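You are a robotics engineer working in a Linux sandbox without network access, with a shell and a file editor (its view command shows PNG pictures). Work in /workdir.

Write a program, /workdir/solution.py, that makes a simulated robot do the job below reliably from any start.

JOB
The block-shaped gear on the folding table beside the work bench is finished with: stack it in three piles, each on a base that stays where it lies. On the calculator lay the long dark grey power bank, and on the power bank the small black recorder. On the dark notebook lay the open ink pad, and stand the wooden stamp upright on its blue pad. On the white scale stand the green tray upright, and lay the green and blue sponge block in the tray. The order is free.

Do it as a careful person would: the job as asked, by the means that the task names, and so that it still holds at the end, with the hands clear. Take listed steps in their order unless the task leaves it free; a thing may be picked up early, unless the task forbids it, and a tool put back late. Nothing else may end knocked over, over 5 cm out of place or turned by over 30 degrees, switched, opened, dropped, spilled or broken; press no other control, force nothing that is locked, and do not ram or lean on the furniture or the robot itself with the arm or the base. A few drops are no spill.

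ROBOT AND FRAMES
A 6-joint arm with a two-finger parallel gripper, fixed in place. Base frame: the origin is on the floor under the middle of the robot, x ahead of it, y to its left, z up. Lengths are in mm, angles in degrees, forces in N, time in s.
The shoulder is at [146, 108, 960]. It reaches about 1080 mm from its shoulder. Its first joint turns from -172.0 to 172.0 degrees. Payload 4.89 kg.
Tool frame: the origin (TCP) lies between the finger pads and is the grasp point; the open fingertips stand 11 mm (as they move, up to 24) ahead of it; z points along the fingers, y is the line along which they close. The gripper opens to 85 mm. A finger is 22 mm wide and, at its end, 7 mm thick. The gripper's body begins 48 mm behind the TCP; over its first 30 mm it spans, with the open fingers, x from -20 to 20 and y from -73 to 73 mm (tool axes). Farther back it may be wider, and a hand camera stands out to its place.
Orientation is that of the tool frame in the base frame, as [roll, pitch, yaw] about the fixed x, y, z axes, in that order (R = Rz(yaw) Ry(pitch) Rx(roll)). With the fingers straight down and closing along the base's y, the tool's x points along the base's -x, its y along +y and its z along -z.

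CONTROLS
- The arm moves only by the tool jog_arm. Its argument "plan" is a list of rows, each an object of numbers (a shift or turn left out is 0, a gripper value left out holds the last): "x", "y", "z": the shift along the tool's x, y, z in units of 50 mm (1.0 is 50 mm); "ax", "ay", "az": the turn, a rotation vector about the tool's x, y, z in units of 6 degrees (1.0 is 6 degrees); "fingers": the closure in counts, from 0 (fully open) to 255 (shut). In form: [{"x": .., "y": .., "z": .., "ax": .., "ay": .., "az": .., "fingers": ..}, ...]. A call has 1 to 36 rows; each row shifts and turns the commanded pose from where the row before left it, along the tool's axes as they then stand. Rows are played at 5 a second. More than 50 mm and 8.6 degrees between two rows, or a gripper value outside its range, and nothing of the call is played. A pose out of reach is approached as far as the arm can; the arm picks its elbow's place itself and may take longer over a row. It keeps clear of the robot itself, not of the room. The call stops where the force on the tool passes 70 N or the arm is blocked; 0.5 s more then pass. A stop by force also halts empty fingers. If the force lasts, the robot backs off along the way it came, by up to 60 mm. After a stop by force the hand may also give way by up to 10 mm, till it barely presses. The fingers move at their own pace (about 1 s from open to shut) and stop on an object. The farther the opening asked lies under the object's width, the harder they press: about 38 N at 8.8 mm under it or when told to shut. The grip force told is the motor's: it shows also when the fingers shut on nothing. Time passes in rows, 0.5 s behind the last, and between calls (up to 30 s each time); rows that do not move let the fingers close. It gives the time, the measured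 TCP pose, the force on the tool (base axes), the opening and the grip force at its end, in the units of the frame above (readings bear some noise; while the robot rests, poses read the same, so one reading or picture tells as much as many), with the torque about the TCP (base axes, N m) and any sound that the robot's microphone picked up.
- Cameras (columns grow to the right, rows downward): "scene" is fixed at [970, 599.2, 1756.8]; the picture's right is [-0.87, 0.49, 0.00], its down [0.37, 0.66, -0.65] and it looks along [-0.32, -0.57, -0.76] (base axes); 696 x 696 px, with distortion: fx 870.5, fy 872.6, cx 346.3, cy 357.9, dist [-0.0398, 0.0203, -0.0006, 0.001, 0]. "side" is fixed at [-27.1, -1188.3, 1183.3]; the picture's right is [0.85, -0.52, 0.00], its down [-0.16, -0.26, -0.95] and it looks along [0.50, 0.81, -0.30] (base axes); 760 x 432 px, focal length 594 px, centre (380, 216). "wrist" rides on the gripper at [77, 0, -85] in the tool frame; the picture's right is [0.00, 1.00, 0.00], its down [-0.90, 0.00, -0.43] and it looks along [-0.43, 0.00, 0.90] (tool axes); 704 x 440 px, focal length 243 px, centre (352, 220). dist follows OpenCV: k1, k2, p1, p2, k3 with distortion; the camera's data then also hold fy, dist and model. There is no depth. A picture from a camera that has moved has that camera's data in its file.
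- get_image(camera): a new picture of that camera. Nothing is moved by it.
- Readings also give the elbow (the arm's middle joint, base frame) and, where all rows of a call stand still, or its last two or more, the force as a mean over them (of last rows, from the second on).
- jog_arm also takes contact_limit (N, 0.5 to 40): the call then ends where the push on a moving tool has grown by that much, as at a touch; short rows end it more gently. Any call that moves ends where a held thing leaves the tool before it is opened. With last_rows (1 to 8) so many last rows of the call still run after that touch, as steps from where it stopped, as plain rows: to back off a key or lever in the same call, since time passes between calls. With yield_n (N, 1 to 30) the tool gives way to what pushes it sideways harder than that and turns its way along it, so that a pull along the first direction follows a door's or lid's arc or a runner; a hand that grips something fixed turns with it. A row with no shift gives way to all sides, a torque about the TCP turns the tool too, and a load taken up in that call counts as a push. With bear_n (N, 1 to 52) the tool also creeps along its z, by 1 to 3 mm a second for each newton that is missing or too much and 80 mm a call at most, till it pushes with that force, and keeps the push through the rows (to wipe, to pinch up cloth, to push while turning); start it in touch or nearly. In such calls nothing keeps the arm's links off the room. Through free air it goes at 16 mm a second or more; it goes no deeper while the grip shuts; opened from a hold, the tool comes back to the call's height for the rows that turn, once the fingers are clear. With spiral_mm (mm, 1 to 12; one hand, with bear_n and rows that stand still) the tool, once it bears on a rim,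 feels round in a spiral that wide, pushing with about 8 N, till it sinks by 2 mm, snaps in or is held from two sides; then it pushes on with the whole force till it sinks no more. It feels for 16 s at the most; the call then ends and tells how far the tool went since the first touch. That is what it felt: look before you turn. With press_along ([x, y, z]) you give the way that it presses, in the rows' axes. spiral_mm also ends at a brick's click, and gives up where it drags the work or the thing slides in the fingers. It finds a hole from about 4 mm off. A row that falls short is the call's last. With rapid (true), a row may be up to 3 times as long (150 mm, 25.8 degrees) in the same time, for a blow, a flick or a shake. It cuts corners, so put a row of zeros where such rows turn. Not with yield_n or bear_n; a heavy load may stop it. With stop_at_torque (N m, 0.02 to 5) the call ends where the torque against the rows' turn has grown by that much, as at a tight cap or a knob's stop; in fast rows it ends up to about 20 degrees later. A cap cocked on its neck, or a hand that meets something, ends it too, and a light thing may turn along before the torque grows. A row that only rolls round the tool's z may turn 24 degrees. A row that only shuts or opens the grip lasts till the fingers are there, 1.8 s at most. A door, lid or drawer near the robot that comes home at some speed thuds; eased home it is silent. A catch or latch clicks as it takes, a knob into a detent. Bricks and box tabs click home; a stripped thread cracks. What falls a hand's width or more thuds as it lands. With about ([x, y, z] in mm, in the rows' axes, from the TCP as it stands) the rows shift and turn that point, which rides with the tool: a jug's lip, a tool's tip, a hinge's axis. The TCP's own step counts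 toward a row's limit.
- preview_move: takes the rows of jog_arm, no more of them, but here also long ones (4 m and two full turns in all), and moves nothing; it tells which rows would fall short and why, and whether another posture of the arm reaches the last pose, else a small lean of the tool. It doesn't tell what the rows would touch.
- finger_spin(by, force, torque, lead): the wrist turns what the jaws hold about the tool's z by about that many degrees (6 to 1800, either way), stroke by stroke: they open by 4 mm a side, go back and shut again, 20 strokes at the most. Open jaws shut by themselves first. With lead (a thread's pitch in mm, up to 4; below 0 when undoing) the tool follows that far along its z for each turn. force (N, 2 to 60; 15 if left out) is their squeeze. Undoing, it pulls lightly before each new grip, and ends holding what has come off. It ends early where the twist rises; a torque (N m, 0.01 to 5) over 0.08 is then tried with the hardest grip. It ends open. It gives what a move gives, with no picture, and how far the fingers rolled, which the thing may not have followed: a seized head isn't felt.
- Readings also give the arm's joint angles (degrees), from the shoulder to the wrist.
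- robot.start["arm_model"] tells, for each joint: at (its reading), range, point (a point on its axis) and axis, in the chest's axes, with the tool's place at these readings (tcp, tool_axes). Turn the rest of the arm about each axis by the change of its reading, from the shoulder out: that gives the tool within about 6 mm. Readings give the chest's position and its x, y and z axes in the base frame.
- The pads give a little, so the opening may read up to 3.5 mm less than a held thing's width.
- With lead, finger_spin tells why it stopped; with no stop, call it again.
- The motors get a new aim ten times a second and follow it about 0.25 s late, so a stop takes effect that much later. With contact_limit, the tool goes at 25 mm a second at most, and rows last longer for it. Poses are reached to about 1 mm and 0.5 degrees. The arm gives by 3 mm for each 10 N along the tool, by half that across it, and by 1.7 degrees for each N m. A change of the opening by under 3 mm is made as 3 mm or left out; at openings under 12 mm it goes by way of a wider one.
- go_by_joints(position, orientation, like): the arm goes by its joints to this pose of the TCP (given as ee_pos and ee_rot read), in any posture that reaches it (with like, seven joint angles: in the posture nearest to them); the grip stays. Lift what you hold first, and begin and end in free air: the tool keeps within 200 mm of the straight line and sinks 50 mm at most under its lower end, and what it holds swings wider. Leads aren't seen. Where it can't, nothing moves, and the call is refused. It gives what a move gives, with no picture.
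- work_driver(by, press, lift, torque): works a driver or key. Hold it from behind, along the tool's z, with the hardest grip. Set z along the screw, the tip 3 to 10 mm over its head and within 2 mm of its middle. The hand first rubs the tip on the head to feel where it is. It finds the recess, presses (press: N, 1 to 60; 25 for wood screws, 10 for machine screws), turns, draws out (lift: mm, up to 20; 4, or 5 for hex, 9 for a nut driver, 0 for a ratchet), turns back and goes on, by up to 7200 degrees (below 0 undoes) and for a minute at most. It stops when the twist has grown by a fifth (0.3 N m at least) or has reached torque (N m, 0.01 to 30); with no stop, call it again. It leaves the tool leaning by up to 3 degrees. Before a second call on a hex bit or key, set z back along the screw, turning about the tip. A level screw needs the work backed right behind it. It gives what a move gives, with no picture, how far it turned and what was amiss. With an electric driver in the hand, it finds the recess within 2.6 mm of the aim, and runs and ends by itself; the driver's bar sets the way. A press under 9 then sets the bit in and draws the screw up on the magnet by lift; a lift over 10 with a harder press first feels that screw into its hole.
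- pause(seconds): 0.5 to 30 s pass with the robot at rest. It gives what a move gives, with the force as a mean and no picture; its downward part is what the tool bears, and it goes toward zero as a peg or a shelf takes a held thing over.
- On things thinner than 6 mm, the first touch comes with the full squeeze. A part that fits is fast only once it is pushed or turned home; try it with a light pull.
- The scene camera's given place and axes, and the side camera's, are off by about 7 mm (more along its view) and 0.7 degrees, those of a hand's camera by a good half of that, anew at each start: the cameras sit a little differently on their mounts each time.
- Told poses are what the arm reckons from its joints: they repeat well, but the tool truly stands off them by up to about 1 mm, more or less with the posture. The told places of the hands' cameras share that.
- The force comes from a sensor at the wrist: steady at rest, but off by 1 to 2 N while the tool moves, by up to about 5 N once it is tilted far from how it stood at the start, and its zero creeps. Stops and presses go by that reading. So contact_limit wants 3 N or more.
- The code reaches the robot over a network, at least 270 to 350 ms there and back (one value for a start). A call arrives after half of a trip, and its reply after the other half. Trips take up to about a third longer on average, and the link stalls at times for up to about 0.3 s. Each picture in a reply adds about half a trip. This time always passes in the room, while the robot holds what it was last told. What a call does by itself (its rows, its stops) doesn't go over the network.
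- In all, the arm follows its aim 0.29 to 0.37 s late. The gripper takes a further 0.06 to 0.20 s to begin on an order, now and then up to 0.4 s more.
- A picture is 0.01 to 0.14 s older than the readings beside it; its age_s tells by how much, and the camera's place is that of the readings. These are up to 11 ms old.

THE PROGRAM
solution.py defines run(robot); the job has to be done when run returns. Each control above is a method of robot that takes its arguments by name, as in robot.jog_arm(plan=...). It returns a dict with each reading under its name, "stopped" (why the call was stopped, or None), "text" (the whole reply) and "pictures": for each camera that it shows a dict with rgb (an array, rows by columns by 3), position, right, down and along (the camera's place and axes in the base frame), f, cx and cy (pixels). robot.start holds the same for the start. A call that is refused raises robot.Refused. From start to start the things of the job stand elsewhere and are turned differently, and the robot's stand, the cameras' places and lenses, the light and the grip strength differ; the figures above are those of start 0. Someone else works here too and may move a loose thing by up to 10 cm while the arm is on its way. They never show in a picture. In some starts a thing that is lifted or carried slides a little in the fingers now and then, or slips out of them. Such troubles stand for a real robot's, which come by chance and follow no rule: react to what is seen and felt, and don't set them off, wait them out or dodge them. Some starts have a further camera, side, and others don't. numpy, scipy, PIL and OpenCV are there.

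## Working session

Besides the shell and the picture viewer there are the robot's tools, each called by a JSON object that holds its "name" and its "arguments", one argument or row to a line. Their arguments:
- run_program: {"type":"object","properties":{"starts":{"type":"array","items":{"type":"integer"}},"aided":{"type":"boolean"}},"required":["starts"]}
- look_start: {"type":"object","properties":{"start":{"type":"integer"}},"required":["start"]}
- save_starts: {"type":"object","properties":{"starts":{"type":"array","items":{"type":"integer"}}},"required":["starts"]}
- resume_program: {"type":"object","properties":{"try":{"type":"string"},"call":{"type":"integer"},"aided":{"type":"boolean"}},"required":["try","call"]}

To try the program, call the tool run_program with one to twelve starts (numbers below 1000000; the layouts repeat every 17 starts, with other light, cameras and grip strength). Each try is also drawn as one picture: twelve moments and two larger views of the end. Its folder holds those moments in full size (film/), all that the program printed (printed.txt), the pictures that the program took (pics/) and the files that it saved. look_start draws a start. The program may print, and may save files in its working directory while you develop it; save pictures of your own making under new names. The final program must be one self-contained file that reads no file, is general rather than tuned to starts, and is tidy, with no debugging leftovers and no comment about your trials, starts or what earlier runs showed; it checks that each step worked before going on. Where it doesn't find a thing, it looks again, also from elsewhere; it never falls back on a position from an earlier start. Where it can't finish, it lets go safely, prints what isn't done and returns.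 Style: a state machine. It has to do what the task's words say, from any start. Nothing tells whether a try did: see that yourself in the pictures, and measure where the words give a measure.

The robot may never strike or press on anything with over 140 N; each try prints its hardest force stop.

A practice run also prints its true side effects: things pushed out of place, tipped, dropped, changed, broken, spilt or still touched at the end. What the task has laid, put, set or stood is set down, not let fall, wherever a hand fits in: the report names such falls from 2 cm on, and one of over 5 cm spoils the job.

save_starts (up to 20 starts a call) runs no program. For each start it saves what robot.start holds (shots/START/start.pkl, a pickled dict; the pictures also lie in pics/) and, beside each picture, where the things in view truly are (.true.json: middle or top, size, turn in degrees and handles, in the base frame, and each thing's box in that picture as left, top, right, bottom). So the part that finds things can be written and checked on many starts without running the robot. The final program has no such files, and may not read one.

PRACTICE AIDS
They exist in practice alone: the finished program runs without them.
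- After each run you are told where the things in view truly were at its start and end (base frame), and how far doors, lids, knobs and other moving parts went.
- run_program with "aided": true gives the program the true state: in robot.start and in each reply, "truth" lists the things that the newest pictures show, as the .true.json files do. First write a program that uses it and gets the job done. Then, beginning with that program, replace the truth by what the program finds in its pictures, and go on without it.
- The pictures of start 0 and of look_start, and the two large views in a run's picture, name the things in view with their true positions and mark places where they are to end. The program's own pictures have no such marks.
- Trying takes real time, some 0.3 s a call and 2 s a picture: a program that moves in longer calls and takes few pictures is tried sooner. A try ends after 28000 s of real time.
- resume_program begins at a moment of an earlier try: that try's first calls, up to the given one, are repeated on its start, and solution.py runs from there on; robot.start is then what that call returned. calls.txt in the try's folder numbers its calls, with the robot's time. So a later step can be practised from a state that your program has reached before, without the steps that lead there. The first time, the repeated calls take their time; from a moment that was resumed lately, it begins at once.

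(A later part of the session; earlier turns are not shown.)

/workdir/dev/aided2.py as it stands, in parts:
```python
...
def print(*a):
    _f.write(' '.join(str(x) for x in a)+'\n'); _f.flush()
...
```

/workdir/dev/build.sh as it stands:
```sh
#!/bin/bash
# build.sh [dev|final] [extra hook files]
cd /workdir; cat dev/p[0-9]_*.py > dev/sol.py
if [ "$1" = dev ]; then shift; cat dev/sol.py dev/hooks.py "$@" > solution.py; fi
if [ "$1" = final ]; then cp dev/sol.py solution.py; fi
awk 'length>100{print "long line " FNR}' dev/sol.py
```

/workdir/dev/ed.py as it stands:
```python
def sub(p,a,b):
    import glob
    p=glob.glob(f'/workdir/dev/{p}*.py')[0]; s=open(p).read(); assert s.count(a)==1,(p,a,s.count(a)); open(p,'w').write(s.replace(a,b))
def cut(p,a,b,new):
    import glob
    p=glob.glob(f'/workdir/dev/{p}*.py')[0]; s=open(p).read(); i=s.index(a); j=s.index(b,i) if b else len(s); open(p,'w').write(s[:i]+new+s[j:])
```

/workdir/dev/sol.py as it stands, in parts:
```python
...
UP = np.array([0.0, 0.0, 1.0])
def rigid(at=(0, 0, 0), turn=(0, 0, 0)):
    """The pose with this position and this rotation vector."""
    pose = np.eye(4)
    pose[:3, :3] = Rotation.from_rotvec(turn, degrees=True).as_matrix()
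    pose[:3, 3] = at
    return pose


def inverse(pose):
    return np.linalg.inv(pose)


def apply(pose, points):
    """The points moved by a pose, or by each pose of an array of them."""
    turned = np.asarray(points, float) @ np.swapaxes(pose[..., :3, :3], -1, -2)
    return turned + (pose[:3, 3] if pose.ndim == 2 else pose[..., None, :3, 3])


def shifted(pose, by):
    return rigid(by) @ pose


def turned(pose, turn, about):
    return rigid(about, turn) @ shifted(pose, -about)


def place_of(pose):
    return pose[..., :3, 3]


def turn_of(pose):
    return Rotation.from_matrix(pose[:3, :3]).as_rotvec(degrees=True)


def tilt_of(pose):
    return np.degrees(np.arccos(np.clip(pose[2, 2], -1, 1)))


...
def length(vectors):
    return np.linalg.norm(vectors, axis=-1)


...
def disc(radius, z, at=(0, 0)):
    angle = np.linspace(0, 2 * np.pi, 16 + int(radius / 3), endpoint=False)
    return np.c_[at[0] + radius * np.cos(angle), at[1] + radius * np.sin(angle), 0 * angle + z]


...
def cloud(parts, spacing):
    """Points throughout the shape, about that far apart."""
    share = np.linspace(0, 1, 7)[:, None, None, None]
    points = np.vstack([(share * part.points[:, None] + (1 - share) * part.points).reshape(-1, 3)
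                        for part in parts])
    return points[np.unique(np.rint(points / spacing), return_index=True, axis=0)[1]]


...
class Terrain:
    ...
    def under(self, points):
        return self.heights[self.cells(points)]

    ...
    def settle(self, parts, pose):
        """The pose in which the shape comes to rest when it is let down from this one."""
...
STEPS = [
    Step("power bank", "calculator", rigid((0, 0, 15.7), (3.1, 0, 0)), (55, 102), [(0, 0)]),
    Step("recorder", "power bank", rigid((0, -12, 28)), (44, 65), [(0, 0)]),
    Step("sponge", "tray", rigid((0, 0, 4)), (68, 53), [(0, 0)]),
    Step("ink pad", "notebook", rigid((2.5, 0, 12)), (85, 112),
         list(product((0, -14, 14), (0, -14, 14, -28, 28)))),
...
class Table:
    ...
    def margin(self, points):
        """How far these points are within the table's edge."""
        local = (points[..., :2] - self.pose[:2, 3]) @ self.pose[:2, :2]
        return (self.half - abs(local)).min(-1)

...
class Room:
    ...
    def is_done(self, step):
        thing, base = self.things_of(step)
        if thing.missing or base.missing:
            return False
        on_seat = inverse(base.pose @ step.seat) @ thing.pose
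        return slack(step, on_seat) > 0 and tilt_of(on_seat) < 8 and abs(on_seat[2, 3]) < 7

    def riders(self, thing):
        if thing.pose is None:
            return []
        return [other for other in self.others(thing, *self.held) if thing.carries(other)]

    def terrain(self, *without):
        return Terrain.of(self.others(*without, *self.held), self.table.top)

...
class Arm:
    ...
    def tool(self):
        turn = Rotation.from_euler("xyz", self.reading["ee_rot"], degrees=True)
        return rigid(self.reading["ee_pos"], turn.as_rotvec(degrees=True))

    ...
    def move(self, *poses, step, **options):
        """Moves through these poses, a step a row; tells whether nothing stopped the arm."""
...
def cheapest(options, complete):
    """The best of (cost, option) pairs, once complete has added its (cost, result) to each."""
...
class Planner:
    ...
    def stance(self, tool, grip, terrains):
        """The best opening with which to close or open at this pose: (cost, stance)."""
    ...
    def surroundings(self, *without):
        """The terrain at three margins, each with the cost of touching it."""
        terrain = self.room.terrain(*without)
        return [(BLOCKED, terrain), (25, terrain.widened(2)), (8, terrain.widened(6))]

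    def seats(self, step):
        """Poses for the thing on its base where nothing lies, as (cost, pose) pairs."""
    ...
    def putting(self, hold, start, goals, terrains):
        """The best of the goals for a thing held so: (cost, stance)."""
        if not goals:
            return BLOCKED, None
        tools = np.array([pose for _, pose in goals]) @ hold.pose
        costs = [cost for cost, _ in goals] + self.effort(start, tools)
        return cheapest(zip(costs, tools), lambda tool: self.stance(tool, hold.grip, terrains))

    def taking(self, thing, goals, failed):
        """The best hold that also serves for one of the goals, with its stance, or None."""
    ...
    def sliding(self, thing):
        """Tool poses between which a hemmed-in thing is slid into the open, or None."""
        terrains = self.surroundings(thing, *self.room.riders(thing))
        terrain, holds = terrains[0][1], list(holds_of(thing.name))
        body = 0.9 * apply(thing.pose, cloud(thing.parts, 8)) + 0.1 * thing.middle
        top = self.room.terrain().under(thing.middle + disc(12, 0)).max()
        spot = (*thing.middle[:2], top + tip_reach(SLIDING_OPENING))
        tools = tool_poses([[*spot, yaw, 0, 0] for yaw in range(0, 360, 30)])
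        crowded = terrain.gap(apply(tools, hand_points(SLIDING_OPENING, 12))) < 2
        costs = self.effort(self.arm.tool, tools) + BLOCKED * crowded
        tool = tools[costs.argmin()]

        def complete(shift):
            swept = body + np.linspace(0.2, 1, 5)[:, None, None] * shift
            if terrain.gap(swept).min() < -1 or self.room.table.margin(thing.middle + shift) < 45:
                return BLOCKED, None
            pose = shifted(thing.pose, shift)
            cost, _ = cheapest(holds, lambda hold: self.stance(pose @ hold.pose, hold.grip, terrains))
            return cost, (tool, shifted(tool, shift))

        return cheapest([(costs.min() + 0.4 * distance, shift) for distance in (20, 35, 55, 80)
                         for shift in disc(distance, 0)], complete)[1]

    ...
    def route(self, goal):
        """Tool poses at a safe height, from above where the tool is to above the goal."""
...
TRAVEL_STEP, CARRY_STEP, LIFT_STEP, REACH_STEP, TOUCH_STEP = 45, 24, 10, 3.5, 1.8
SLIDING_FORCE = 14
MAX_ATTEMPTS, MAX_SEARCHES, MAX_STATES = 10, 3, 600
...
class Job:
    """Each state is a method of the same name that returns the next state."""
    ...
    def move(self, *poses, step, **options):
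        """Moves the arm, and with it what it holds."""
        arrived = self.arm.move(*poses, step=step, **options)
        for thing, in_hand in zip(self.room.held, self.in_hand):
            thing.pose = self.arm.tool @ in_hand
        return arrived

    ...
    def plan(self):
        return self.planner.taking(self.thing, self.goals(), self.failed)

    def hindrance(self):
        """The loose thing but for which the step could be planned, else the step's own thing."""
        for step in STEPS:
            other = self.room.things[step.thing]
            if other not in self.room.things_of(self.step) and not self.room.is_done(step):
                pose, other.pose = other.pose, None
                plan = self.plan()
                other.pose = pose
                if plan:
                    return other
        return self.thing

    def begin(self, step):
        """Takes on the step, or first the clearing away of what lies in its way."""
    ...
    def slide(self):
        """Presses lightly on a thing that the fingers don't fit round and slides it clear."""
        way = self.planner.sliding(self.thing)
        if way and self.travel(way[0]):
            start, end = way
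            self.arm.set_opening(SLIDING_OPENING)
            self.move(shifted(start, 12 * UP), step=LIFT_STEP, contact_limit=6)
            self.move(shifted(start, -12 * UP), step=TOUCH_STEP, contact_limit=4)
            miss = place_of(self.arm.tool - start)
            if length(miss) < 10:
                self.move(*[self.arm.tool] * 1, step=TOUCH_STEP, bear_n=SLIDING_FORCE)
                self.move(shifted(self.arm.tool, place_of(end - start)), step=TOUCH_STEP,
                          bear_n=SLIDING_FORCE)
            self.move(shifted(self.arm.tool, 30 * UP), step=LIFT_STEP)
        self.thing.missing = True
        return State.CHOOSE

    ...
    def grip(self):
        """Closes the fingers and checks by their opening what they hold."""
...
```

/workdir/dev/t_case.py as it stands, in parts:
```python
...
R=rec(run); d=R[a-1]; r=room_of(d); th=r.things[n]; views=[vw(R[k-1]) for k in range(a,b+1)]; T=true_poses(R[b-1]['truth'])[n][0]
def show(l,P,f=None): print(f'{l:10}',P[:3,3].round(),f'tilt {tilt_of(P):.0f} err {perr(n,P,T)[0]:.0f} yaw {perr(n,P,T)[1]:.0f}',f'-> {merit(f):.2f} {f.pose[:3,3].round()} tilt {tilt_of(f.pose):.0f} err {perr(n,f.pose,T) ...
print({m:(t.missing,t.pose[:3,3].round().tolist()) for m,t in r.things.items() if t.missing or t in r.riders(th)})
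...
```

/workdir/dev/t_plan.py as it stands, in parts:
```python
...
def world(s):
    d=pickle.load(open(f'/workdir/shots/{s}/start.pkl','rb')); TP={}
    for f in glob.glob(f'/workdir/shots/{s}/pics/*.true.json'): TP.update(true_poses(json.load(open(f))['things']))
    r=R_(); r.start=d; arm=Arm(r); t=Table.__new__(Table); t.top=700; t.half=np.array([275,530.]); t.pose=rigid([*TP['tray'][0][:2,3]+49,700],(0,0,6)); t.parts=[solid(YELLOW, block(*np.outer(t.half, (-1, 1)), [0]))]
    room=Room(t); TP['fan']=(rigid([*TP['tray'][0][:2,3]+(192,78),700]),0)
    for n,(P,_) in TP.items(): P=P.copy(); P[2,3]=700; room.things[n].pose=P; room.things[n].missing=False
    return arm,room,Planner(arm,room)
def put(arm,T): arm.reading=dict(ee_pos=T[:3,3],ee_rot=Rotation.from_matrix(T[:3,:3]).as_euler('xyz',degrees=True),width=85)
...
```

```bash
cd /workdir/dev; python - <<'E'
from ed import *
cut('p7','''            miss = place_of(self.arm.tool - start)
''','''            self.move(shifted(self.arm.tool, 30 * UP)''','''            if length(place_of(self.arm.tool - start)) < 10:
                self.move(self.arm.tool, step=TOUCH_STEP, bear_n=SLIDING_FORCE)
                self.move(shifted(self.arm.tool, shift), step=TOUCH_STEP, bear_n=SLIDING_FORCE)
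''')
sub('p7','start, end = way','start, shift = way')
sub('p7','SLIDING_FORCE = 14','SLIDING_FORCE = 9')
sub('p6','"""Tool poses between which a hemmed-in thing is slid into the open, or None."""','"""The tool\'s pose on top of a hemmed-in thing and the shift that frees it, or None."""')
cut('p6','''            pose = shifted(thing.pose, shift)
            cost, _ =''','''        return cheapest([(costs.min()''','''            at = shifted(thing.pose, shift)
            cost, _ = cheapest(holds, lambda hold: self.stance(at @ hold.pose, hold.grip, terrains))
            return cost, (tools[costs.argmin()], shift)

''')
sub('p6','''        tool = tools[costs.argmin()]
''','')
E
bash build.sh; cat > t_dead.py <<'E'
"""t_dead.py LAYOUT... : lets each thing fall along its route and checks that there is a way on"""
from t_plan import *
import collections
rng=np.random.default_rng(int(sys.argv[1])); C=collections.Counter()
for s in map(int,sys.argv[1:]):
    arm,room,pl=world(s); j=Job.__new__(Job); j.arm,j.room,j.planner,j.failed=arm,room,pl,[]; j.attempts=Counter()
    for st in STEPS:
        th=room.things[st.thing]; goals=pl.seats(st); hold,stn=pl.taking(th,goals,[]); held=room.held=[th]+room.riders(th); put(arm,stn.tool)
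        c,g=pl.putting(hold,stn.tool,goals,pl.surroundings()); arm.reading['width']=hold.grip.width; path=pl.route(g.tool); start=[h.pose for h in held]; ter=room.terrain(); room.held=[]
        for k in rng.integers(len(path)//4,len(path),5):
            P=shifted(path[k]@inverse(hold.pose),[*rng.normal(0,4,2),0]); P=ter.settle(th.parts,turned(P,rng.normal(0,6)*UP,place_of(P))); kind='rest'
            if tilt_of(P)>6 and (tilt_of(P)>30 or rng.random()<.5):
                flat=rigid((*P[:2,3],700),turn_of(P)*UP); body=cloud(th.parts,6); kind='flush'
                P=next(Q for r in range(2,200,2) for Q in (shifted(flat,b) for b in disc(r,0)) if ter.under(apply(Q,body)).max()<=700)
            for h,p in zip(held,start): h.pose=P@inverse(start[0])@p
            if room.is_done(st) or room.table.margin(th.middle)<10: C['done/off']+=1; continue
            j.begin(st); how='direct' if j.step else 'clear'; t0=time.time()
            if j.plan() is None:
                if j.step: j.thing,j.step=j.hindrance(),None; how='aside' if j.thing is th else 'hindrance'
                if j.plan() is None: how='slide' if pl.sliding(j.thing) else 'DEAD'
            C[st.thing,how]+=1
            if how=='DEAD': print(s,st.thing,j.thing.name,kind,P[:3,3].round(),f'tilt {tilt_of(P):.0f}',{n:t.pose[:2,3].round().tolist() for n,t in room.things.items() if t is not th and length(t.middle-th.middle)<190},round(time.time()-t0),flush=True)
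        for h,p in zip(held,start): h.pose=g.tool@inverse(stn.tool)@p
        put(arm,g.tool)
print(sorted(C.items(),key=str))
E
export OMP_NUM_THREADS=1; (time python t_dead.py 0 1 2 3 4 5 6 7 8) > /tmp/d0.txt 2>&1 & python t_dead.py 9 10 11 12 13 14 15 16 > /tmp/d1.txt 2>&1; wait; cat /tmp/d0.txt /tmp/d1.txt | cut -c1-700
```

```text
The power bank is not yet in its place on the calculator; trying again.
The power bank is not yet in its place on the calculator; trying again.
The power bank is not yet in its place on the calculator; trying again.
The recorder is not yet in its place on the power bank; trying again.
The recorder is not yet in its place on the power bank; trying again.
The recorder is not yet in its place on the power bank; trying again.
The recorder is not yet in its place on the power bank; trying again.
The sponge is not yet in its place on the tray; trying again.
The sponge is not yet in its place on the tray; trying again.
The sponge is not yet in its place on the tray; trying again.
The ink pad is not yet in its place on the notebook; trying again.
The ink pad is not yet in its place on the notebook; trying again.
The ink pad is not yet in its place on the notebook; trying again.
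The ink pad is not yet in its place on the notebook; trying again.
The stamp is not yet in its place on the ink pad; trying again.
The stamp is not yet in its place on the ink pad; trying again.
The stamp is not yet in its place on the ink pad; trying again.
The stamp is not yet in its place on the ink pad; trying again.
The tray is not yet in its place on the scale; trying again.
The tray is not yet in its place on the scale; trying again.
The tray is not yet in its place on the scale; trying again.
The tray is not yet in its place on the scale; trying again.
The power bank is not yet in its place on the calculator; trying again.
The power bank is not yet in its place on the calculator; trying again.
The power bank is not yet in its place on the calculator; trying again.
The recorder is not yet in its place on the power bank; trying again.
The recorder is not yet in its place on the power bank; trying again.
The recorder is not yet in its place on the power bank; trying again.
The sponge is not yet in its place on the tray; trying again.
The sponge is not yet in its place on the tray; trying again.
The sponge is not yet in its place on the tray; trying again.
The ink pad is not yet in its place on the notebook; trying again.
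The ink pad is not yet in its place on the notebook; trying again.
The ink pad is not yet in its place on the notebook; trying again.
The ink pad is not yet in its place on the notebook; trying again.
The stamp is not yet in its place on the ink pad; trying again.
The stamp is not yet in its place on the ink pad; trying again.
The stamp is not yet in its place on the ink pad; trying again.
The stamp is not yet in its place on the ink pad; trying again.
The tray is not yet in its place on the scale; trying again.
The tray is not yet in its place on the scale; trying again.
The tray is not yet in its place on the scale; trying again.
The power bank is not yet in its place on the calculator; trying again.
The power bank is not yet in its place on the calculator; trying again.
The power bank is not yet in its place on the calculator; trying again.
The power bank is not yet in its place on the calculator; trying again.
The recorder is not yet in its place on the power bank; trying again.
The recorder is not yet in its place on the power bank; trying again.
The recorder is not yet in its place on the power bank; trying again.
The sponge is not yet in its place on the tray; trying again.
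The sponge is not yet in its place on the tray; trying again.
The sponge is not yet in its place on the tray; trying again.
The sponge is not yet in its place on the tray; trying again.
The ink pad is not yet in its place on the notebook; trying again.
The ink pad is not yet in its place on the notebook; trying again.
The ink pad is not yet in its place on the notebook; trying again.
The ink pad is not yet in its place on the notebook; trying again.
The stamp is not yet in its place on the ink pad; trying again.
The stamp is not yet in its place on the ink pad; trying again.
The stamp is not yet in its place on the ink pad; trying again.
The tray is not yet in its place on the scale; trying again.
The tray is not yet in its place on the scale; trying again.
The tray is not yet in its place on the scale; trying again.
The tray is not yet in its place on the scale; trying again.
The power bank is not yet in its place on the calculator; trying again.
The power bank is not yet in its place on the calculator; trying again.
The power bank is not yet in its place on the calculator; trying again.
The recorder is not yet in its place on the power bank; trying again.
The recorder is not yet in its place on the power bank; trying again.
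The sponge is not yet in its place on the tray; trying again.
The sponge is not yet in its place on the tray; trying again.
The sponge is not yet in its place on the tray; trying again.
The sponge is not yet in its place on the tray; trying again.
The ink pad is not yet in its place on the notebook; trying again.
The ink pad is not yet in its place on the notebook; trying again.
The stamp is not yet in its place on the ink pad; trying again.
The stamp is not yet in its place on the ink pad; trying again.
The stamp is not yet in its place on the ink pad; trying again.
The stamp is not yet in its place on the ink pad; trying again.
The tray is not yet in its place on the scale; trying again.
The tray is not yet in its place on the scale; trying again.
The tray is not yet in its place on the scale; trying again.
The tray is not yet in its place on the scale; trying again.
The power bank is not yet in its place on the calculator; trying again.
The power bank is not yet in its place on the calculator; trying again.
The power bank is not yet in its place on the calculator; trying again.
The recorder is not yet in its place on the power bank; trying again.
The recorder is not yet in its place on the power bank; trying again.
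The recorder is not yet in its place on the power bank; trying again.
The recorder is not yet in its place on the power bank; trying again.
The sponge is not yet in its place on the tray; trying again.
The sponge is not yet in its place on the tray; trying again.
The sponge is not yet in its place on the tray; trying again.
The sponge is not yet in its place on the tray; trying again.
The ink pad is not yet in its place on the notebook; trying again.
The ink pad is not yet in its place on the notebook; trying again.
The ink pad is not yet in its place on the notebook; trying again.
The stamp is not yet in its place on the ink pad; trying again.
The stamp is not yet in its place on the ink pad; trying again.
The stamp is not yet in its place on the ink pad; trying again.
The stamp is not yet in its place on the ink pad; trying again.
The tray is not yet in its place on the scale; trying again.
The tray is not yet in its place on the scale; trying again.
The tray is not yet in its place on the scale; trying again.
The tray is not yet in its place on the scale; trying again.
The power bank is not yet in its place on the calculator; trying again.
The power bank is not yet in its place on the calculator; trying again.
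The power bank is not yet in its place on the calculator; trying again.
The power bank is not yet in its place on the calculator; trying again.
The recorder is not yet in its place on the power bank; trying again.
The recorder is not yet in its place on the power bank; trying again.
The recorder is not yet in its place on the power bank; trying again.
The sponge is not yet in its place on the tray; trying again.
The sponge is not yet in its place on the tray; trying again.
The ink pad is not yet in its place on the notebook; trying again.
The ink pad is not yet in its place on the notebook; trying again.
The ink pad is not yet in its place on the notebook; trying again.
The ink pad is not yet in its place on the notebook; trying again.
The stamp is not yet in its place on the ink pad; trying again.
The stamp is not yet in its place on the ink pad; trying again.
The stamp is not yet in its place on the ink pad; trying again.
The stamp is not yet in its place on the ink pad; trying again.
The tray is not yet in its place on the scale; trying again.
The tray is not yet in its place on the scale; trying again.
The tray is not yet in its place on the scale; trying again.
The tray is not yet in its place on the scale; trying again.
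The power bank is not yet in its place on the calculator; trying again.
The power bank is not yet in its place on the calculator; trying again.
The recorder is not yet in its place on the power bank; trying again.
The recorder is not yet in its place on the power bank; trying again.
The recorder is not yet in its place on the power bank; trying again.
The recorder is not yet in its place on the power bank; trying again.
The sponge is not yet in its place on the tray; trying again.
The sponge is not yet in its place on the tray; trying again.
The sponge is not yet in its place on the tray; trying again.
The ink pad is not yet in its place on the notebook; trying again.
The ink pad is not yet in its place on the notebook; trying again.
The ink pad is not yet in its place on the notebook; trying again.
The ink pad is not yet in its place on the notebook; trying again.
The stamp is not yet in its place on the ink pad; trying again.
The stamp is not yet in its place on the ink pad; trying again.
The stamp is not yet in its place on the ink pad; trying again.
The stamp is not yet in its place on the ink pad; trying again.
The tray is not yet in its place on the scale; trying again.
The tray is not yet in its place on the scale; trying again.
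The tray is not yet in its place on the scale; trying again.
The tray is not yet in its place on the scale; trying again.
The power bank is not yet in its place on the calculator; trying again.
The power bank is not yet in its place on the calculator; trying again.
The power bank is not yet in its place on the calculator; trying again.
The power bank is not yet in its place on the calculator; trying again.
The recorder is not yet in its place on the power bank; trying again.
The recorder is not yet in its place on the power bank; trying again.
The recorder is not yet in its place on the power bank; trying again.
The recorder is not yet in its place on the power bank; trying again.
The sponge is not yet in its place on the tray; trying again.
The sponge is not yet in its place on the tray; trying again.
The sponge is not yet in its place on the tray; trying again.
The sponge is not yet in its place on the tray; trying again.
The ink pad is not yet in its place on the notebook; trying again.
The ink pad is not yet in its place on the notebook; trying again.
The ink pad is not yet in its place on the notebook; trying again.
The ink pad is not yet in its place on the notebook; trying again.
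The stamp is not yet in its place on the ink pad; trying again.
The stamp is not yet in its place on the ink pad; trying again.
The stamp is not yet in its place on the ink pad; trying again.
The tray is not yet in its place on the scale; trying again.
The tray is not yet in its place on the scale; trying again.
The tray is not yet in its place on the scale; trying again.
The tray is not yet in its place on the scale; trying again.
The power bank is not yet in its place on the calculator; trying again.
The power bank is not yet in its place on the calculator; trying again.
The power bank is not yet in its place on the calculator; trying again.
The recorder is not yet in its place on the power bank; trying again.
The recorder is not yet in its place on the power bank; trying again.
The recorder is not yet in its place on the power bank; trying again.
The recorder is not yet in its place on the power bank; trying again.
The sponge is not yet in its place on the tray; trying again.
The sponge is not yet in its place on the tray; trying again.
The sponge is not yet in its place on the tray; trying again.
The ink pad is not yet in its place on the notebook; trying again.
The ink pad is not yet in its place on the notebook; trying again.
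The ink pad is not yet in its place on the notebook; trying again.
The ink pad is not yet in its place on the notebook; trying again.
The stamp is not yet in its place on the ink pad; trying again.
The stamp is not yet in its place on the ink pad; trying again.
The stamp is not yet in its place on the ink pad; trying again.
The stamp is not yet in its place on the ink pad; trying again.
The tray is not yet in its place on the scale; trying again.
The tray is not yet in its place on the scale; trying again.
The tray is not yet in its place on the scale; trying again.
The tray is not yet in its place on the scale; trying again.
[('done/off', 24), (('ink pad', 'direct'), 42), (('power bank', 'direct'), 36), (('power bank', 'slide'), 2), (('recorder', 'direct'), 37), (('recorder', 'slide'), 3), (('sponge', 'direct'), 38), (('sponge', 'slide'), 1), (('stamp', 'direct'), 43), (('tray', 'direct'), 44)]

real	1m25.766s
user	1m21.207s
sys	0m3.667s
The power bank is not yet in its place on the calculator; trying again.
The power bank is not yet in its place on the calculator; trying again.
The recorder is not yet in its place on the power bank; trying again.
The recorder is not yet in its place on the power bank; trying again.
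The recorder is not yet in its place on the power bank; trying again.
The sponge is not yet in its place on the tray; trying again.
The sponge is not yet in its place on the tray; trying again.
The sponge is not yet in its place on the tray; trying again.
The sponge is not yet in its place on the tray; trying again.
The ink pad is not yet in its place on the notebook; trying again.
The ink pad is not yet in its place on the notebook; trying again.
The ink pad is not yet in its place on the notebook; trying again.
The ink pad is not yet in its place on the notebook; trying again.
The stamp is not yet in its place on the ink pad; trying again.
The stamp is not yet in its place on the ink pad; trying again.
The stamp is not yet in its place on the ink pad; trying again.
The tray is not yet in its place on the scale; trying again.
The tray is not yet in its place on the scale; trying again.
The tray is not yet in its place on the scale; trying again.
The tray is not yet in its place on the scale; trying again.
The power bank is not yet in its place on the calculator; trying again.
The power bank is not yet in its place on the calculator; trying again.
The power bank is not yet in its place on the calculator; trying again.
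The power bank is not yet in its place on the calculator; trying again.
The recorder is not yet in its place on the power bank; trying again.
The recorder is not yet in its place on the power bank; trying again.
The recorder is not yet in its place on the power bank; trying again.
The sponge is not yet in its place on the tray; trying again.
The sponge is not yet in its place on the tray; trying again.
The sponge is not yet in its place on the tray; trying again.
The sponge is not yet in its place on the tray; trying again.
The ink pad is not yet in its place on the notebook; trying again.
The ink pad is not yet in its place on the notebook; trying again.
The ink pad is not yet in its place on the notebook; trying again.
The ink pad is not yet in its place on the notebook; trying again.
The stamp is not yet in its place on the ink pad; trying again.
The stamp is not yet in its place on the ink pad; trying again.
The stamp is not yet in its place on the ink pad; trying again.
The stamp is not yet in its place on the ink pad; trying again.
The tray is not yet in its place on the scale; trying again.
The tray is not yet in its place on the scale; trying again.
The power bank is not yet in its place on the calculator; trying again.
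The power bank is not yet in its place on the calculator; trying again.
The power bank is not yet in its place on the calculator; trying again.
The recorder is not yet in its place on the power bank; trying again.
The recorder is not yet in its place on the power bank; trying again.
The recorder is not yet in its place on the power bank; trying again.
The sponge is not yet in its place on the tray; trying again.
The sponge is not yet in its place on the tray; trying again.
The sponge is not yet in its place on the tray; trying again.
The sponge is not yet in its place on the tray; trying again.
The ink pad is not yet in its place on the notebook; trying again.
The ink pad is not yet in its place on the notebook; trying again.
The ink pad is not yet in its place on the notebook; trying again.
The ink pad is not yet in its place on the notebook; trying again.
The stamp is not yet in its place on the ink pad; trying again.
The stamp is not yet in its place on the ink pad; trying again.
The stamp is not yet in its place on the ink pad; trying again.
The stamp is not yet in its place on the ink pad; trying again.
The tray is not yet in its place on the scale; trying again.
The tray is not yet in its place on the scale; trying again.
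The tray is not yet in its place on the scale; trying again.
The tray is not yet in its place on the scale; trying again.
The power bank is not yet in its place on the calculator; trying again.
The power bank is not yet in its place on the calculator; trying again.
The power bank is not yet in its place on the calculator; trying again.
The power bank is not yet in its place on the calculator; trying again.
The recorder is not yet in its place on the power bank; trying again.
The recorder is not yet in its place on the power bank; trying again.
The recorder is not yet in its place on the power bank; trying again.
The recorder is not yet in its place on the power bank; trying again.
The sponge is not yet in its place on the tray; trying again.
The sponge is not yet in its place on the tray; trying again.
The sponge is not yet in its place on the tray; trying again.
The ink pad is not yet in its place on the notebook; trying again.
The ink pad is not yet in its place on the notebook; trying again.
The ink pad is not yet in its place on the notebook; trying again.
The ink pad is not yet in its place on the notebook; trying again.
The stamp is not yet in its place on the ink pad; trying again.
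The stamp is not yet in its place on the ink pad; trying again.
The stamp is not yet in its place on the ink pad; trying again.
The stamp is not yet in its place on the ink pad; trying again.
The tray is not yet in its place on the scale; trying again.
The tray is not yet in its place on the scale; trying again.
The tray is not yet in its place on the scale; trying again.
The power bank is not yet in its place on the calculator; trying again.
The power bank is not yet in its place on the calculator; trying again.
The power bank is not yet in its place on the calculator; trying again.
The power bank is not yet in its place on the calculator; trying again.
The recorder is not yet in its place on the power bank; trying again.
The recorder is not yet in its place on the power bank; trying again.
The sponge is not yet in its place on the tray; trying again.
The sponge is not yet in its place on the tray; trying again.
The sponge is not yet in its place on the tray; trying again.
The sponge is not yet in its place on the tray; trying again.
The ink pad is not yet in its place on the notebook; trying again.
The ink pad is not yet in its place on the notebook; trying again.
The ink pad is not yet in its place on the notebook; trying again.
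The ink pad is not yet in its place on the notebook; trying again.
The stamp is not yet in its place on the ink pad; trying again.
The stamp is not yet in its place on the ink pad; trying again.
The stamp is not yet in its place on the ink pad; trying again.
The stamp is not yet in its place on the ink pad; trying again.
The tray is not yet in its place on the scale; trying again.
The tray is not yet in its place on the scale; trying again.
The tray is not yet in its place on the scale; trying again.
The tray is not yet in its place on the scale; trying again.
The power bank is not yet in its place on the calculator; trying again.
The power bank is not yet in its place on the calculator; trying again.
The power bank is not yet in its place on the calculator; trying again.
The power bank is not yet in its place on the calculator; trying again.
The recorder is not yet in its place on the power bank; trying again.
The recorder is not yet in its place on the power bank; trying again.
The recorder is not yet in its place on the power bank; trying again.
The sponge is not yet in its place on the tray; trying again.
The sponge is not yet in its place on the tray; trying again.
The sponge is not yet in its place on the tray; trying again.
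The sponge is not yet in its place on the tray; trying again.
The ink pad is not yet in its place on the notebook; trying again.
The ink pad is not yet in its place on the notebook; trying again.
The ink pad is not yet in its place on the notebook; trying again.
The stamp is not yet in its place on the ink pad; trying again.
The stamp is not yet in its place on the ink pad; trying again.
The stamp is not yet in its place on the ink pad; trying again.
The stamp is not yet in its place on the ink pad; trying again.
The tray is not yet in its place on the scale; trying again.
The tray is not yet in its place on the scale; trying again.
The tray is not yet in its place on the scale; trying again.
The power bank is not yet in its place on the calculator; trying again.
The power bank is not yet in its place on the calculator; trying again.
The power bank is not yet in its place on the calculator; trying again.
The power bank is not yet in its place on the calculator; trying again.
The recorder is not yet in its place on the power bank; trying again.
The recorder is not yet in its place on the power bank; trying again.
The recorder is not yet in its place on the power bank; trying again.
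The sponge is not yet in its place on the tray; trying again.
The sponge is not yet in its place on the tray; trying again.
The sponge is not yet in its place on the tray; trying again.
The ink pad is not yet in its place on the notebook; trying again.
The ink pad is not yet in its place on the notebook; trying again.
The ink pad is not yet in its place on the notebook; trying again.
The ink pad is not yet in its place on the notebook; trying again.
The stamp is not yet in its place on the ink pad; trying again.
The stamp is not yet in its place on the ink pad; trying again.
The stamp is not yet in its place on the ink pad; trying again.
The tray is not yet in its place on the scale; trying again.
The tray is not yet in its place on the scale; trying again.
The tray is not yet in its place on the scale; trying again.
The tray is not yet in its place on the scale; trying again.
The power bank is not yet in its place on the calculator; trying again.
The power bank is not yet in its place on the calculator; trying again.
The power bank is not yet in its place on the calculator; trying again.
The recorder is not yet in its place on the power bank; trying again.
The recorder is not yet in its place on the power bank; trying again.
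The recorder is not yet in its place on the power bank; trying again.
The recorder is not yet in its place on the power bank; trying again.
The sponge is not yet in its place on the tray; trying again.
The sponge is not yet in its place on the tray; trying again.
The sponge is not yet in its place on the tray; trying again.
The sponge is not yet in its place on the tray; trying again.
The ink pad is not yet in its place on the notebook; trying again.
The ink pad is not yet in its place on the notebook; trying again.
The ink pad is not yet in its place on the notebook; trying again.
The ink pad is not yet in its place on the notebook; trying again.
The stamp is not yet in its place on the ink pad; trying again.
The stamp is not yet in its place on the ink pad; trying again.
The stamp is not yet in its place on the ink pad; trying again.
The stamp is not yet in its place on the ink pad; trying again.
The tray is not yet in its place on the scale; trying again.
The tray is not yet in its place on the scale; trying again.
The tray is not yet in its place on the scale; trying again.
The tray is not yet in its place on the scale; trying again.
[('done/off', 20), (('ink pad', 'direct'), 39), (('power bank', 'direct'), 32), (('power bank', 'slide'), 4), (('recorder', 'direct'), 31), (('recorder', 'slide'), 2), (('sponge', 'direct'), 38), (('stamp', 'direct'), 38), (('tray', 'direct'), 36)]
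```

```bash
cd /workdir; cat /tmp/dropcfg.py; bash dev/build.sh dev /tmp/dropcfg.py dev/drop.py
```

```text
_DROPS_={'power bank':[(0.5,0.97)],'recorder':[(0.5,0.97)],'sponge':[(0.4,0.97)],'ink pad':[(0.5,0.97)],'stamp':[(0.3,0.97)],'tray':[(0.3,0.97)]}
```

{"name": "run_program", "arguments": {
  "starts": [59,60,61,62,63,64],
  "aided": true
}}

```text
start 59: the program ran to its end; ended at 497 s after 232 calls; force stops 0; side effects: none; picture: runs/024_start59/film.png
truly, at the start (base frame, mm): power bank middle [590.0, -60.0, 714.0], turned 0.0 degrees; calculator middle [740.0, -150.0, 710.0], turned 0.0 degrees; small recorder middle [638.0, -271.0, 715.0], turned 4.0 degrees; ink pad middle [621.0, -574.0, 708.0], turned 107.0 degrees; notebook middle [942.0, 105.0, 706.0], turned -175.0 degrees; rubber stamp middle [555.0, 144.0, 734.0], turned -177.0 degrees; ink pad top [656.0, -564.0, 714.0], turned 107.0 degrees; green parts tray middle [750.0, -350.0, 717.0], turned -90.0 degrees; kitchen scale pan top [750.0, 88.0, 718.0], turned 0.0 degrees; sponge middle [604.0, -400.0, 716.0]; pass tray top [750.0, -350.0, 704.0], turned -90.0 degrees; power bank key middle [615.0, -1.0, 728.0], slid to -0.0 (shut 0.0, open 2.0); kitchen scale middle [750.0, 70.0, 709.0], turned 0.0 degrees; kitchen scale tare button middle [805.0, -16.0, 719.0], slid to -0.0 (shut 0.0, open 2.0)
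truly, at the end (base frame, mm): power bank middle [741.0, -154.0, 730.0], turned 1.0 degrees; calculator middle [741.0, -151.0, 710.0], turned 1.0 degrees; small recorder middle [738.0, -183.0, 757.0], turned -7.0 degrees; ink pad middle [940.0, 103.0, 721.0], turned -175.0 degrees; notebook middle [942.0, 105.0, 706.0], turned -175.0 degrees; rubber stamp middle [939.0, 139.0, 761.0], turned -174.0 degrees; ink pad top [937.0, 139.0, 727.0], turned -175.0 degrees; green parts tray middle [752.0, 89.0, 735.0], turned -90.0 degrees; kitchen scale pan top [750.0, 88.0, 718.0], turned 0.0 degrees; sponge middle [754.0, 94.0, 738.0]; pass tray top [752.0, 89.0, 722.0], turned -90.0 degrees; desk fan vanes middle [946.0, -306.0, 965.0], turned to 0.0 degrees (shut 0.0, open 180.0); power bank key middle [765.0, -95.0, 748.0], slid to -0.0 (shut 0.0, open 2.0); desk fan middle [939.0, -265.0, 899.0], turned 10.0 degrees; kitchen scale tare button middle [805.0, -16.0, 719.0], slid to -0.0 (shut 0.0, open 2.0); desk fan speed dial middle [951.0, -334.0, 747.0], turned to 0.0 degrees (shut 0.0, open 120.0)
truly, parts that move: power bank key slides from 0 (shut) to 2 (open) mm: -0 at the start, -0 to -0 on the way, -0 at the end; kitchen scale tare button slides from 0 (shut) to 2 (open) mm: -0 at the start, -0 to -0 on the way, -0 at the end; desk fan vanes turns from 0 (shut) to 180 (open) degrees: -0 at the start, -0 to -0 on the way, 0 at the end; desk fan speed dial turns from 0 (shut) to 120 (open) degrees: 0 at the start, 0 to 0 on the way, 0 at the end
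The power bank slipped from the fingers.
The power bank is not yet in its place on the calculator; trying again.
The recorder slipped from the fingers.
The sponge slipped from the fingers.
The sponge is not yet in its place on the tray; trying again.
The ink pad slipped from the fingers.
The ink pad is not yet in its place on the notebook; trying again.
The stamp slipped from the fingers.
The stamp is not yet in its place on the ink pad; trying again.
The tray slipped from the fingers.
The tray is not yet in its place on the scale; trying again.
All three piles are stacked.
END {'power bank': 2, 'recorder': 1, 'sponge': 2, 'ink pad': 2, 'stamp': 2, 'tray': 2} {} [232, 64]

start 60: the program ran to its end; ended at 549 s after 269 calls; force stops 0; side effects: none; picture: runs/024_start60/film.png
truly, at the start (base frame, mm): power bank middle [540.0, -60.0, 714.0], turned 0.0 degrees; calculator middle [690.0, -150.0, 710.0], turned 0.0 degrees; small recorder middle [540.0, -210.0, 715.0], turned 141.0 degrees; ink pad middle [589.0, -572.0, 708.0], turned 58.0 degrees; notebook middle [900.0, 50.0, 706.0], turned -90.0 degrees; rubber stamp middle [479.0, 150.0, 734.0], turned -78.0 degrees; ink pad top [620.0, -591.0, 714.0], turned 58.0 degrees; green parts tray middle [700.0, -350.0, 717.0], turned -90.0 degrees; kitchen scale pan top [700.0, 88.0, 718.0], turned 0.0 degrees; sponge middle [550.0, -328.0, 716.0]; pass tray top [700.0, -350.0, 704.0], turned -90.0 degrees; power bank key middle [565.0, -1.0, 728.0], slid to -0.0 (shut 0.0, open 2.0); kitchen scale middle [700.0, 70.0, 709.0], turned 0.0 degrees; kitchen scale tare button middle [755.0, -16.0, 719.0], slid to -0.0 (shut 0.0, open 2.0)
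truly, at the end (base frame, mm): power bank middle [690.0, -151.0, 730.0], turned 0.0 degrees; calculator middle [690.0, -150.0, 710.0], turned 0.0 degrees; small recorder middle [689.0, -164.0, 758.0], turned 1.0 degrees; ink pad middle [902.0, 46.0, 721.0], turned -179.0 degrees; notebook middle [900.0, 50.0, 706.0], turned -90.0 degrees; rubber stamp middle [900.0, 84.0, 761.0], turned 2.0 degrees; ink pad top [901.0, 82.0, 727.0], turned -179.0 degrees; green parts tray middle [700.0, 85.0, 735.0], turned -90.0 degrees; kitchen scale pan top [700.0, 88.0, 718.0], turned 0.0 degrees; sponge middle [700.0, 87.0, 738.0]; pass tray top [700.0, 85.0, 722.0], turned -90.0 degrees; power bank key middle [715.0, -93.0, 748.0], slid to -0.0 (shut 0.0, open 2.0); desk fan vanes middle [896.0, -306.0, 965.0], turned to 0.0 degrees (shut 0.0, open 180.0); desk fan middle [889.0, -265.0, 899.0], turned 10.0 degrees; kitchen scale tare button middle [755.0, -16.0, 719.0], slid to -0.0 (shut 0.0, open 2.0); desk fan speed dial middle [901.0, -334.0, 747.0], turned to 0.0 degrees (shut 0.0, open 120.0)
truly, parts that move: power bank key slides from 0 (shut) to 2 (open) mm: -0 at the start, -0 to -0 on the way, -0 at the end; kitchen scale tare button slides from 0 (shut) to 2 (open) mm: -0 at the start, -0 to -0 on the way, -0 at the end; desk fan vanes turns from 0 (shut) to 180 (open) degrees: -0 at the start, -0 to -0 on the way, 0 at the end; desk fan speed dial turns from 0 (shut) to 120 (open) degrees: 0 at the start, 0 to 0 on the way, 0 at the end
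The power bank slipped from the fingers.
The power bank is not yet in its place on the calculator; trying again.
The recorder slipped from the fingers.
The recorder is not yet in its place on the power bank; trying again.
The sponge slipped from the fingers.
The sponge is not yet in its place on the tray; trying again.
The ink pad slipped from the fingers.
The ink pad is not yet in its place on the notebook; trying again.
The ink pad slipped from the fingers.
The ink pad is not yet in its place on the notebook; trying again.
The stamp slipped from the fingers.
The stamp is not yet in its place on the ink pad; trying again.
The tray slipped from the fingers.
The tray is not yet in its place on the scale; trying again.
All three piles are stacked.
END {'power bank': 2, 'recorder': 2, 'sponge': 2, 'ink pad': 3, 'stamp': 2, 'tray': 2} {} [269, 75]

start 61: the program ran to its end; ended at 641 s after 315 calls; force stops 0; side effects: none; picture: runs/024_start61/film.png
truly, at the start (base frame, mm): power bank middle [540.0, -10.0, 714.0], turned 0.0 degrees; calculator middle [657.0, -138.0, 710.0], turned 176.0 degrees; small recorder middle [537.0, -202.0, 715.0], turned 154.0 degrees; ink pad middle [626.0, -593.0, 708.0], turned -92.0 degrees; notebook middle [910.0, 179.0, 706.0], turned 0.0 degrees; rubber stamp middle [483.0, 220.0, 734.0], turned 85.0 degrees; ink pad top [590.0, -592.0, 714.0], turned -92.0 degrees; green parts tray middle [700.0, -300.0, 717.0], turned -90.0 degrees; kitchen scale pan top [700.0, 138.0, 718.0], turned 0.0 degrees; sponge middle [585.0, -326.0, 716.0]; pass tray top [700.0, -300.0, 704.0], turned -90.0 degrees; power bank key middle [565.0, 49.0, 728.0], slid to -0.0 (shut 0.0, open 2.0)
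truly, at the end (base frame, mm): power bank middle [662.0, -142.0, 730.0], turned -6.0 degrees; calculator middle [660.0, -143.0, 710.0], turned 175.0 degrees; small recorder middle [662.0, -154.0, 760.0], turned 174.0 degrees; ink pad middle [913.0, 180.0, 721.0], turned 0.0 degrees; notebook middle [910.0, 179.0, 706.0], turned 0.0 degrees; rubber stamp middle [913.0, 142.0, 761.0], turned 0.0 degrees; ink pad top [913.0, 144.0, 727.0], turned 0.0 degrees; green parts tray middle [701.0, 138.0, 735.0], turned -90.0 degrees; kitchen scale pan top [700.0, 138.0, 718.0], turned 0.0 degrees; sponge middle [701.0, 140.0, 738.0]; pass tray top [701.0, 138.0, 722.0], turned -90.0 degrees; power bank key middle [692.0, -85.0, 741.0], slid to -0.0 (shut 0.0, open 2.0); desk fan vanes middle [896.0, -256.0, 965.0], turned to 0.0 degrees (shut 0.0, open 180.0); desk fan middle [889.0, -215.0, 899.0], turned 10.0 degrees; kitchen scale tare button middle [755.0, 34.0, 719.0], slid to -0.0 (shut 0.0, open 2.0); desk fan speed dial middle [901.0, -284.0, 747.0], turned to 0.0 degrees (shut 0.0, open 120.0)
truly, parts that move: power bank key slides from 0 (shut) to 2 (open) mm: -0 at the start, -0 to -0 on the way, -0 at the end; desk fan vanes turns from 0 (shut) to 180 (open) degrees: -0 at the start, -0 to -0 on the way, 0 at the end; desk fan speed dial turns from 0 (shut) to 120 (open) degrees: 0 at the start, 0 to 0 on the way, 0 at the end; kitchen scale tare button slides from 0 (shut) to 2 (open) mm: -0 at the start, -0 to -0 on the way, -0 at the end
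The power bank slipped from the fingers.
The power bank is not yet in its place on the calculator; trying again.
The power bank is not yet in its place on the calculator; trying again.
The recorder slipped from the fingers.
The recorder is not yet in its place on the power bank; trying again.
The recorder is not yet in its place on the power bank; trying again.
The recorder is not yet in its place on the power bank; trying again.
The recorder is not yet in its place on the power bank; trying again.
The recorder is not yet in its place on the power bank; trying again.
The sponge slipped from the fingers.
The sponge is not yet in its place on the tray; trying again.
The ink pad slipped from the fingers.
The ink pad is not yet in its place on the notebook; trying again.
The stamp slipped from the fingers.
The stamp is not yet in its place on the ink pad; trying again.
The tray slipped from the fingers.
The tray is not yet in its place on the scale; trying again.
All three piles are stacked.
END {'power bank': 3, 'recorder': 6, 'sponge': 2, 'ink pad': 2, 'stamp': 2, 'tray': 2} {} [315, 81]

start 62: the program ran to its end; ended at 564 s after 259 calls; force stops 0; side effects: none; picture: runs/024_start62/film.png
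truly, at the start (base frame, mm): power bank middle [657.0, 23.0, 714.0], turned 3.0 degrees; calculator middle [790.0, -50.0, 710.0], turned 0.0 degrees; small recorder middle [625.0, -129.0, 715.0], turned 178.0 degrees; ink pad middle [718.0, -518.0, 708.0], turned -2.0 degrees; notebook middle [1000.0, 150.0, 706.0], turned -90.0 degrees; rubber stamp middle [627.0, 250.0, 734.0], turned 92.0 degrees; ink pad top [716.0, -554.0, 714.0], turned -2.0 degrees; green parts tray middle [800.0, -250.0, 717.0], turned -90.0 degrees; kitchen scale pan top [800.0, 188.0, 718.0], turned 0.0 degrees; sponge middle [648.0, -319.0, 716.0]; pass tray top [800.0, -250.0, 704.0], turned -90.0 degrees; power bank key middle [679.0, 83.0, 728.0], slid to -0.0 (shut 0.0, open 2.0)
truly, at the end (base frame, mm): power bank middle [792.0, -52.0, 730.0], turned 1.0 degrees; calculator middle [793.0, -50.0, 710.0], turned 2.0 degrees; small recorder middle [792.0, -66.0, 758.0], turned -180.0 degrees; ink pad middle [976.0, 147.0, 721.0], turned -91.0 degrees; notebook middle [1000.0, 150.0, 706.0], turned -90.0 degrees; rubber stamp middle [940.0, 147.0, 761.0], turned 90.0 degrees; ink pad top [940.0, 148.0, 727.0], turned -91.0 degrees; green parts tray middle [800.0, 189.0, 735.0], turned -91.0 degrees; kitchen scale pan top [800.0, 188.0, 718.0], turned 0.0 degrees; sponge middle [800.0, 188.0, 738.0]; pass tray top [800.0, 189.0, 722.0], turned -91.0 degrees; power bank key middle [816.0, 7.0, 748.0], slid to -0.0 (shut 0.0, open 2.0); desk fan vanes middle [996.0, -206.0, 965.0], turned to 0.0 degrees (shut 0.0, open 180.0); desk fan middle [989.0, -165.0, 899.0], turned 10.0 degrees; kitchen scale tare button middle [855.0, 84.0, 719.0], slid to -0.0 (shut 0.0, open 2.0);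 kitchen scale middle [800.0, 170.0, 709.0], turned 0.0 degrees
truly, parts that move: power bank key slides from 0 (shut) to 2 (open) mm: -0 at the start, -0 to -0 on the way, -0 at the end; desk fan vanes turns from 0 (shut) to 180 (open) degrees: -0 at the start, -0 to -0 on the way, 0 at the end; desk fan speed dial turns from 0 (shut) to 120 (open) degrees: 0 at the start, 0 to 0 on the way, 0 at the end; kitchen scale tare button slides from 0 (shut) to 2 (open) mm: -0 at the start, -0 to -0 on the way, -0 at the end
The power bank slipped from the fingers.
The power bank is not yet in its place on the calculator; trying again.
The recorder slipped from the fingers.
The recorder is not yet in its place on the power bank; trying again.
The sponge slipped from the fingers.
The sponge is not yet in its place on the tray; trying again.
The ink pad slipped from the fingers.
The ink pad is not yet in its place on the notebook; trying again.
The ink pad slipped from the fingers.
The ink pad is not yet in its place on the notebook; trying again.
The stamp slipped from the fingers.
The stamp is not yet in its place on the ink pad; trying again.
The tray slipped from the fingers.
The tray is not yet in its place on the scale; trying again.
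All three piles are stacked.
END {'power bank': 2, 'recorder': 2, 'sponge': 2, 'ink pad': 3, 'stamp': 2, 'tray': 2} {} [259, 71]

start 63: the program ran to its end; ended at 515 s after 262 calls; force stops 0; side effects: none; picture: runs/024_start63/film.png
truly, at the start (base frame, mm): power bank middle [590.0, -10.0, 714.0], turned 0.0 degrees; calculator middle [740.0, -100.0, 710.0], turned 0.0 degrees; small recorder middle [605.0, -213.0, 715.0], turned -60.0 degrees; ink pad middle [667.0, -584.0, 708.0], turned -172.0 degrees; notebook middle [950.0, 100.0, 706.0], turned -90.0 degrees; rubber stamp middle [591.0, 134.0, 734.0], turned 56.0 degrees; ink pad top [662.0, -548.0, 714.0], turned -172.0 degrees; green parts tray middle [750.0, -300.0, 717.0], turned -90.0 degrees; kitchen scale pan top [750.0, 138.0, 718.0], turned 0.0 degrees; sponge middle [605.0, -355.0, 716.0]; pass tray top [750.0, -300.0, 704.0], turned -90.0 degrees; sticky notes middle [660.0, -720.0, 705.0], turned -90.0 degrees
truly, at the end (base frame, mm): power bank middle [759.0, -104.0, 730.0], turned -7.0 degrees; calculator middle [757.0, -103.0, 710.0], turned -9.0 degrees; small recorder middle [756.0, -116.0, 758.0], turned -7.0 degrees; ink pad middle [952.0, 97.0, 721.0], turned -90.0 degrees; notebook middle [950.0, 100.0, 706.0], turned -90.0 degrees; rubber stamp middle [915.0, 97.0, 761.0], turned 89.0 degrees; ink pad top [916.0, 98.0, 727.0], turned -90.0 degrees; green parts tray middle [750.0, 137.0, 735.0], turned -90.0 degrees; kitchen scale pan top [750.0, 138.0, 718.0], turned 0.0 degrees; sponge middle [750.0, 139.0, 738.0]; pass tray top [750.0, 137.0, 722.0], turned -90.0 degrees; power bank key middle [791.0, -49.0, 748.0], slid to -0.0 (shut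 0.0, open 2.0); desk fan vanes middle [946.0, -256.0, 965.0], turned to 0.0 degrees (shut 0.0, open 180.0); desk fan middle [939.0, -215.0, 899.0], turned 10.0 degrees; kitchen scale tare button middle [805.0, 34.0, 719.0], slid to -0.0 (shut 0.0, open 2.0); kitchen scale middle [750.0, 120.0, 709.0], turned 0.0 degrees
truly, parts that move: desk fan vanes turns from 0 (shut) to 180 (open) degrees: -0 at the start, -0 to -0 on the way, 0 at the end; desk fan speed dial turns from 0 (shut) to 120 (open) degrees: 0 at the start, 0 to 0 on the way, 0 at the end; power bank key slides from 0 (shut) to 2 (open) mm: -0 at the start, -0 to -0 on the way, -0 at the end; kitchen scale tare button slides from 0 (shut) to 2 (open) mm: -0 at the start, -0 to -0 on the way, -0 at the end
The power bank slipped from the fingers.
The power bank is not yet in its place on the calculator; trying again.
The recorder slipped from the fingers.
The power bank is not yet in its place on the calculator; trying again.
The recorder is not yet in its place on the power bank; trying again.
The sponge slipped from the fingers.
The sponge is not yet in its place on the tray; trying again.
The ink pad slipped from the fingers.
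The ink pad is not yet in its place on the notebook; trying again.
The stamp slipped from the fingers.
The stamp is not yet in its place on the ink pad; trying again.
The tray slipped from the fingers.
The tray is not yet in its place on the scale; trying again.
All three piles are stacked.
END {'power bank': 3, 'recorder': 2, 'sponge': 2, 'ink pad': 2, 'stamp': 2, 'tray': 2} {} [262, 71]

start 64: the program ran to its end; ended at 535 s after 246 calls; force stops 0; side effects: none; picture: runs/024_start64/film.png
truly, at the start (base frame, mm): power bank middle [626.0, 1.0, 714.0], turned -87.0 degrees; calculator middle [790.0, -50.0, 710.0], turned 0.0 degrees; small recorder middle [650.0, -130.0, 715.0], turned -90.0 degrees; ink pad middle [729.0, -489.0, 708.0], turned -88.0 degrees; notebook middle [1000.0, 150.0, 706.0], turned -90.0 degrees; rubber stamp middle [567.0, 225.0, 734.0], turned 130.0 degrees; ink pad top [693.0, -490.0, 714.0], turned -88.0 degrees; green parts tray middle [800.0, -250.0, 717.0], turned -90.0 degrees; kitchen scale pan top [800.0, 188.0, 718.0], turned 0.0 degrees; sponge middle [635.0, -218.0, 716.0]; pass tray top [800.0, -250.0, 704.0], turned -90.0 degrees; power bank key middle [686.0, -20.0, 728.0], slid to -0.0 (shut 0.0, open 2.0)
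truly, at the end (base frame, mm): power bank middle [791.0, -52.0, 730.0], turned -180.0 degrees; calculator middle [790.0, -51.0, 710.0], turned 0.0 degrees; small recorder middle [790.0, -41.0, 760.0], turned -178.0 degrees; ink pad middle [971.0, 145.0, 721.0], turned -90.0 degrees; notebook middle [1000.0, 150.0, 706.0], turned -90.0 degrees; rubber stamp middle [937.0, 144.0, 761.0], turned 90.0 degrees; ink pad top [935.0, 145.0, 727.0], turned -90.0 degrees; green parts tray middle [801.0, 190.0, 735.0], turned -90.0 degrees; kitchen scale pan top [800.0, 188.0, 718.0], turned 0.0 degrees; sponge middle [801.0, 191.0, 738.0]; pass tray top [801.0, 190.0, 722.0], turned -90.0 degrees; power bank key middle [767.0, -112.0, 741.0], slid to -0.0 (shut 0.0, open 2.0); desk fan vanes middle [996.0, -206.0, 965.0], turned to 0.0 degrees (shut 0.0, open 180.0); desk fan middle [989.0, -165.0, 899.0], turned 10.0 degrees; kitchen scale tare button middle [855.0, 84.0, 719.0], slid to -0.0 (shut 0.0, open 2.0); desk fan speed dial middle [1001.0, -234.0, 747.0], turned to 0.0 degrees (shut 0.0, open 120.0)
truly, parts that move: power bank key slides from 0 (shut) to 2 (open) mm: -0 at the start, -0 to -0 on the way, -0 at the end; desk fan vanes turns from 0 (shut) to 180 (open) degrees: -0 at the start, -0 to -0 on the way, 0 at the end; desk fan speed dial turns from 0 (shut) to 120 (open) degrees: 0 at the start, 0 to 0 on the way, 0 at the end; kitchen scale tare button slides from 0 (shut) to 2 (open) mm: -0 at the start, -0 to -0 on the way, -0 at the end
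The power bank slipped from the fingers.
The power bank is not yet in its place on the calculator; trying again.
The recorder slipped from the fingers.
The sponge slipped from the fingers.
The sponge is not yet in its place on the tray; trying again.
The ink pad slipped from the fingers.
The ink pad is not yet in its place on the notebook; trying again.
The stamp slipped from the fingers.
The stamp is not yet in its place on the ink pad; trying again.
The stamp is not yet in its place on the ink pad; trying again.
The tray slipped from the fingers.
The tray is not yet in its place on the scale; trying again.
All three piles are stacked.
END {'power bank': 2, 'recorder': 1, 'sponge': 2, 'ink pad': 2, 'stamp': 3, 'tray': 2} {} [246, 68]
```

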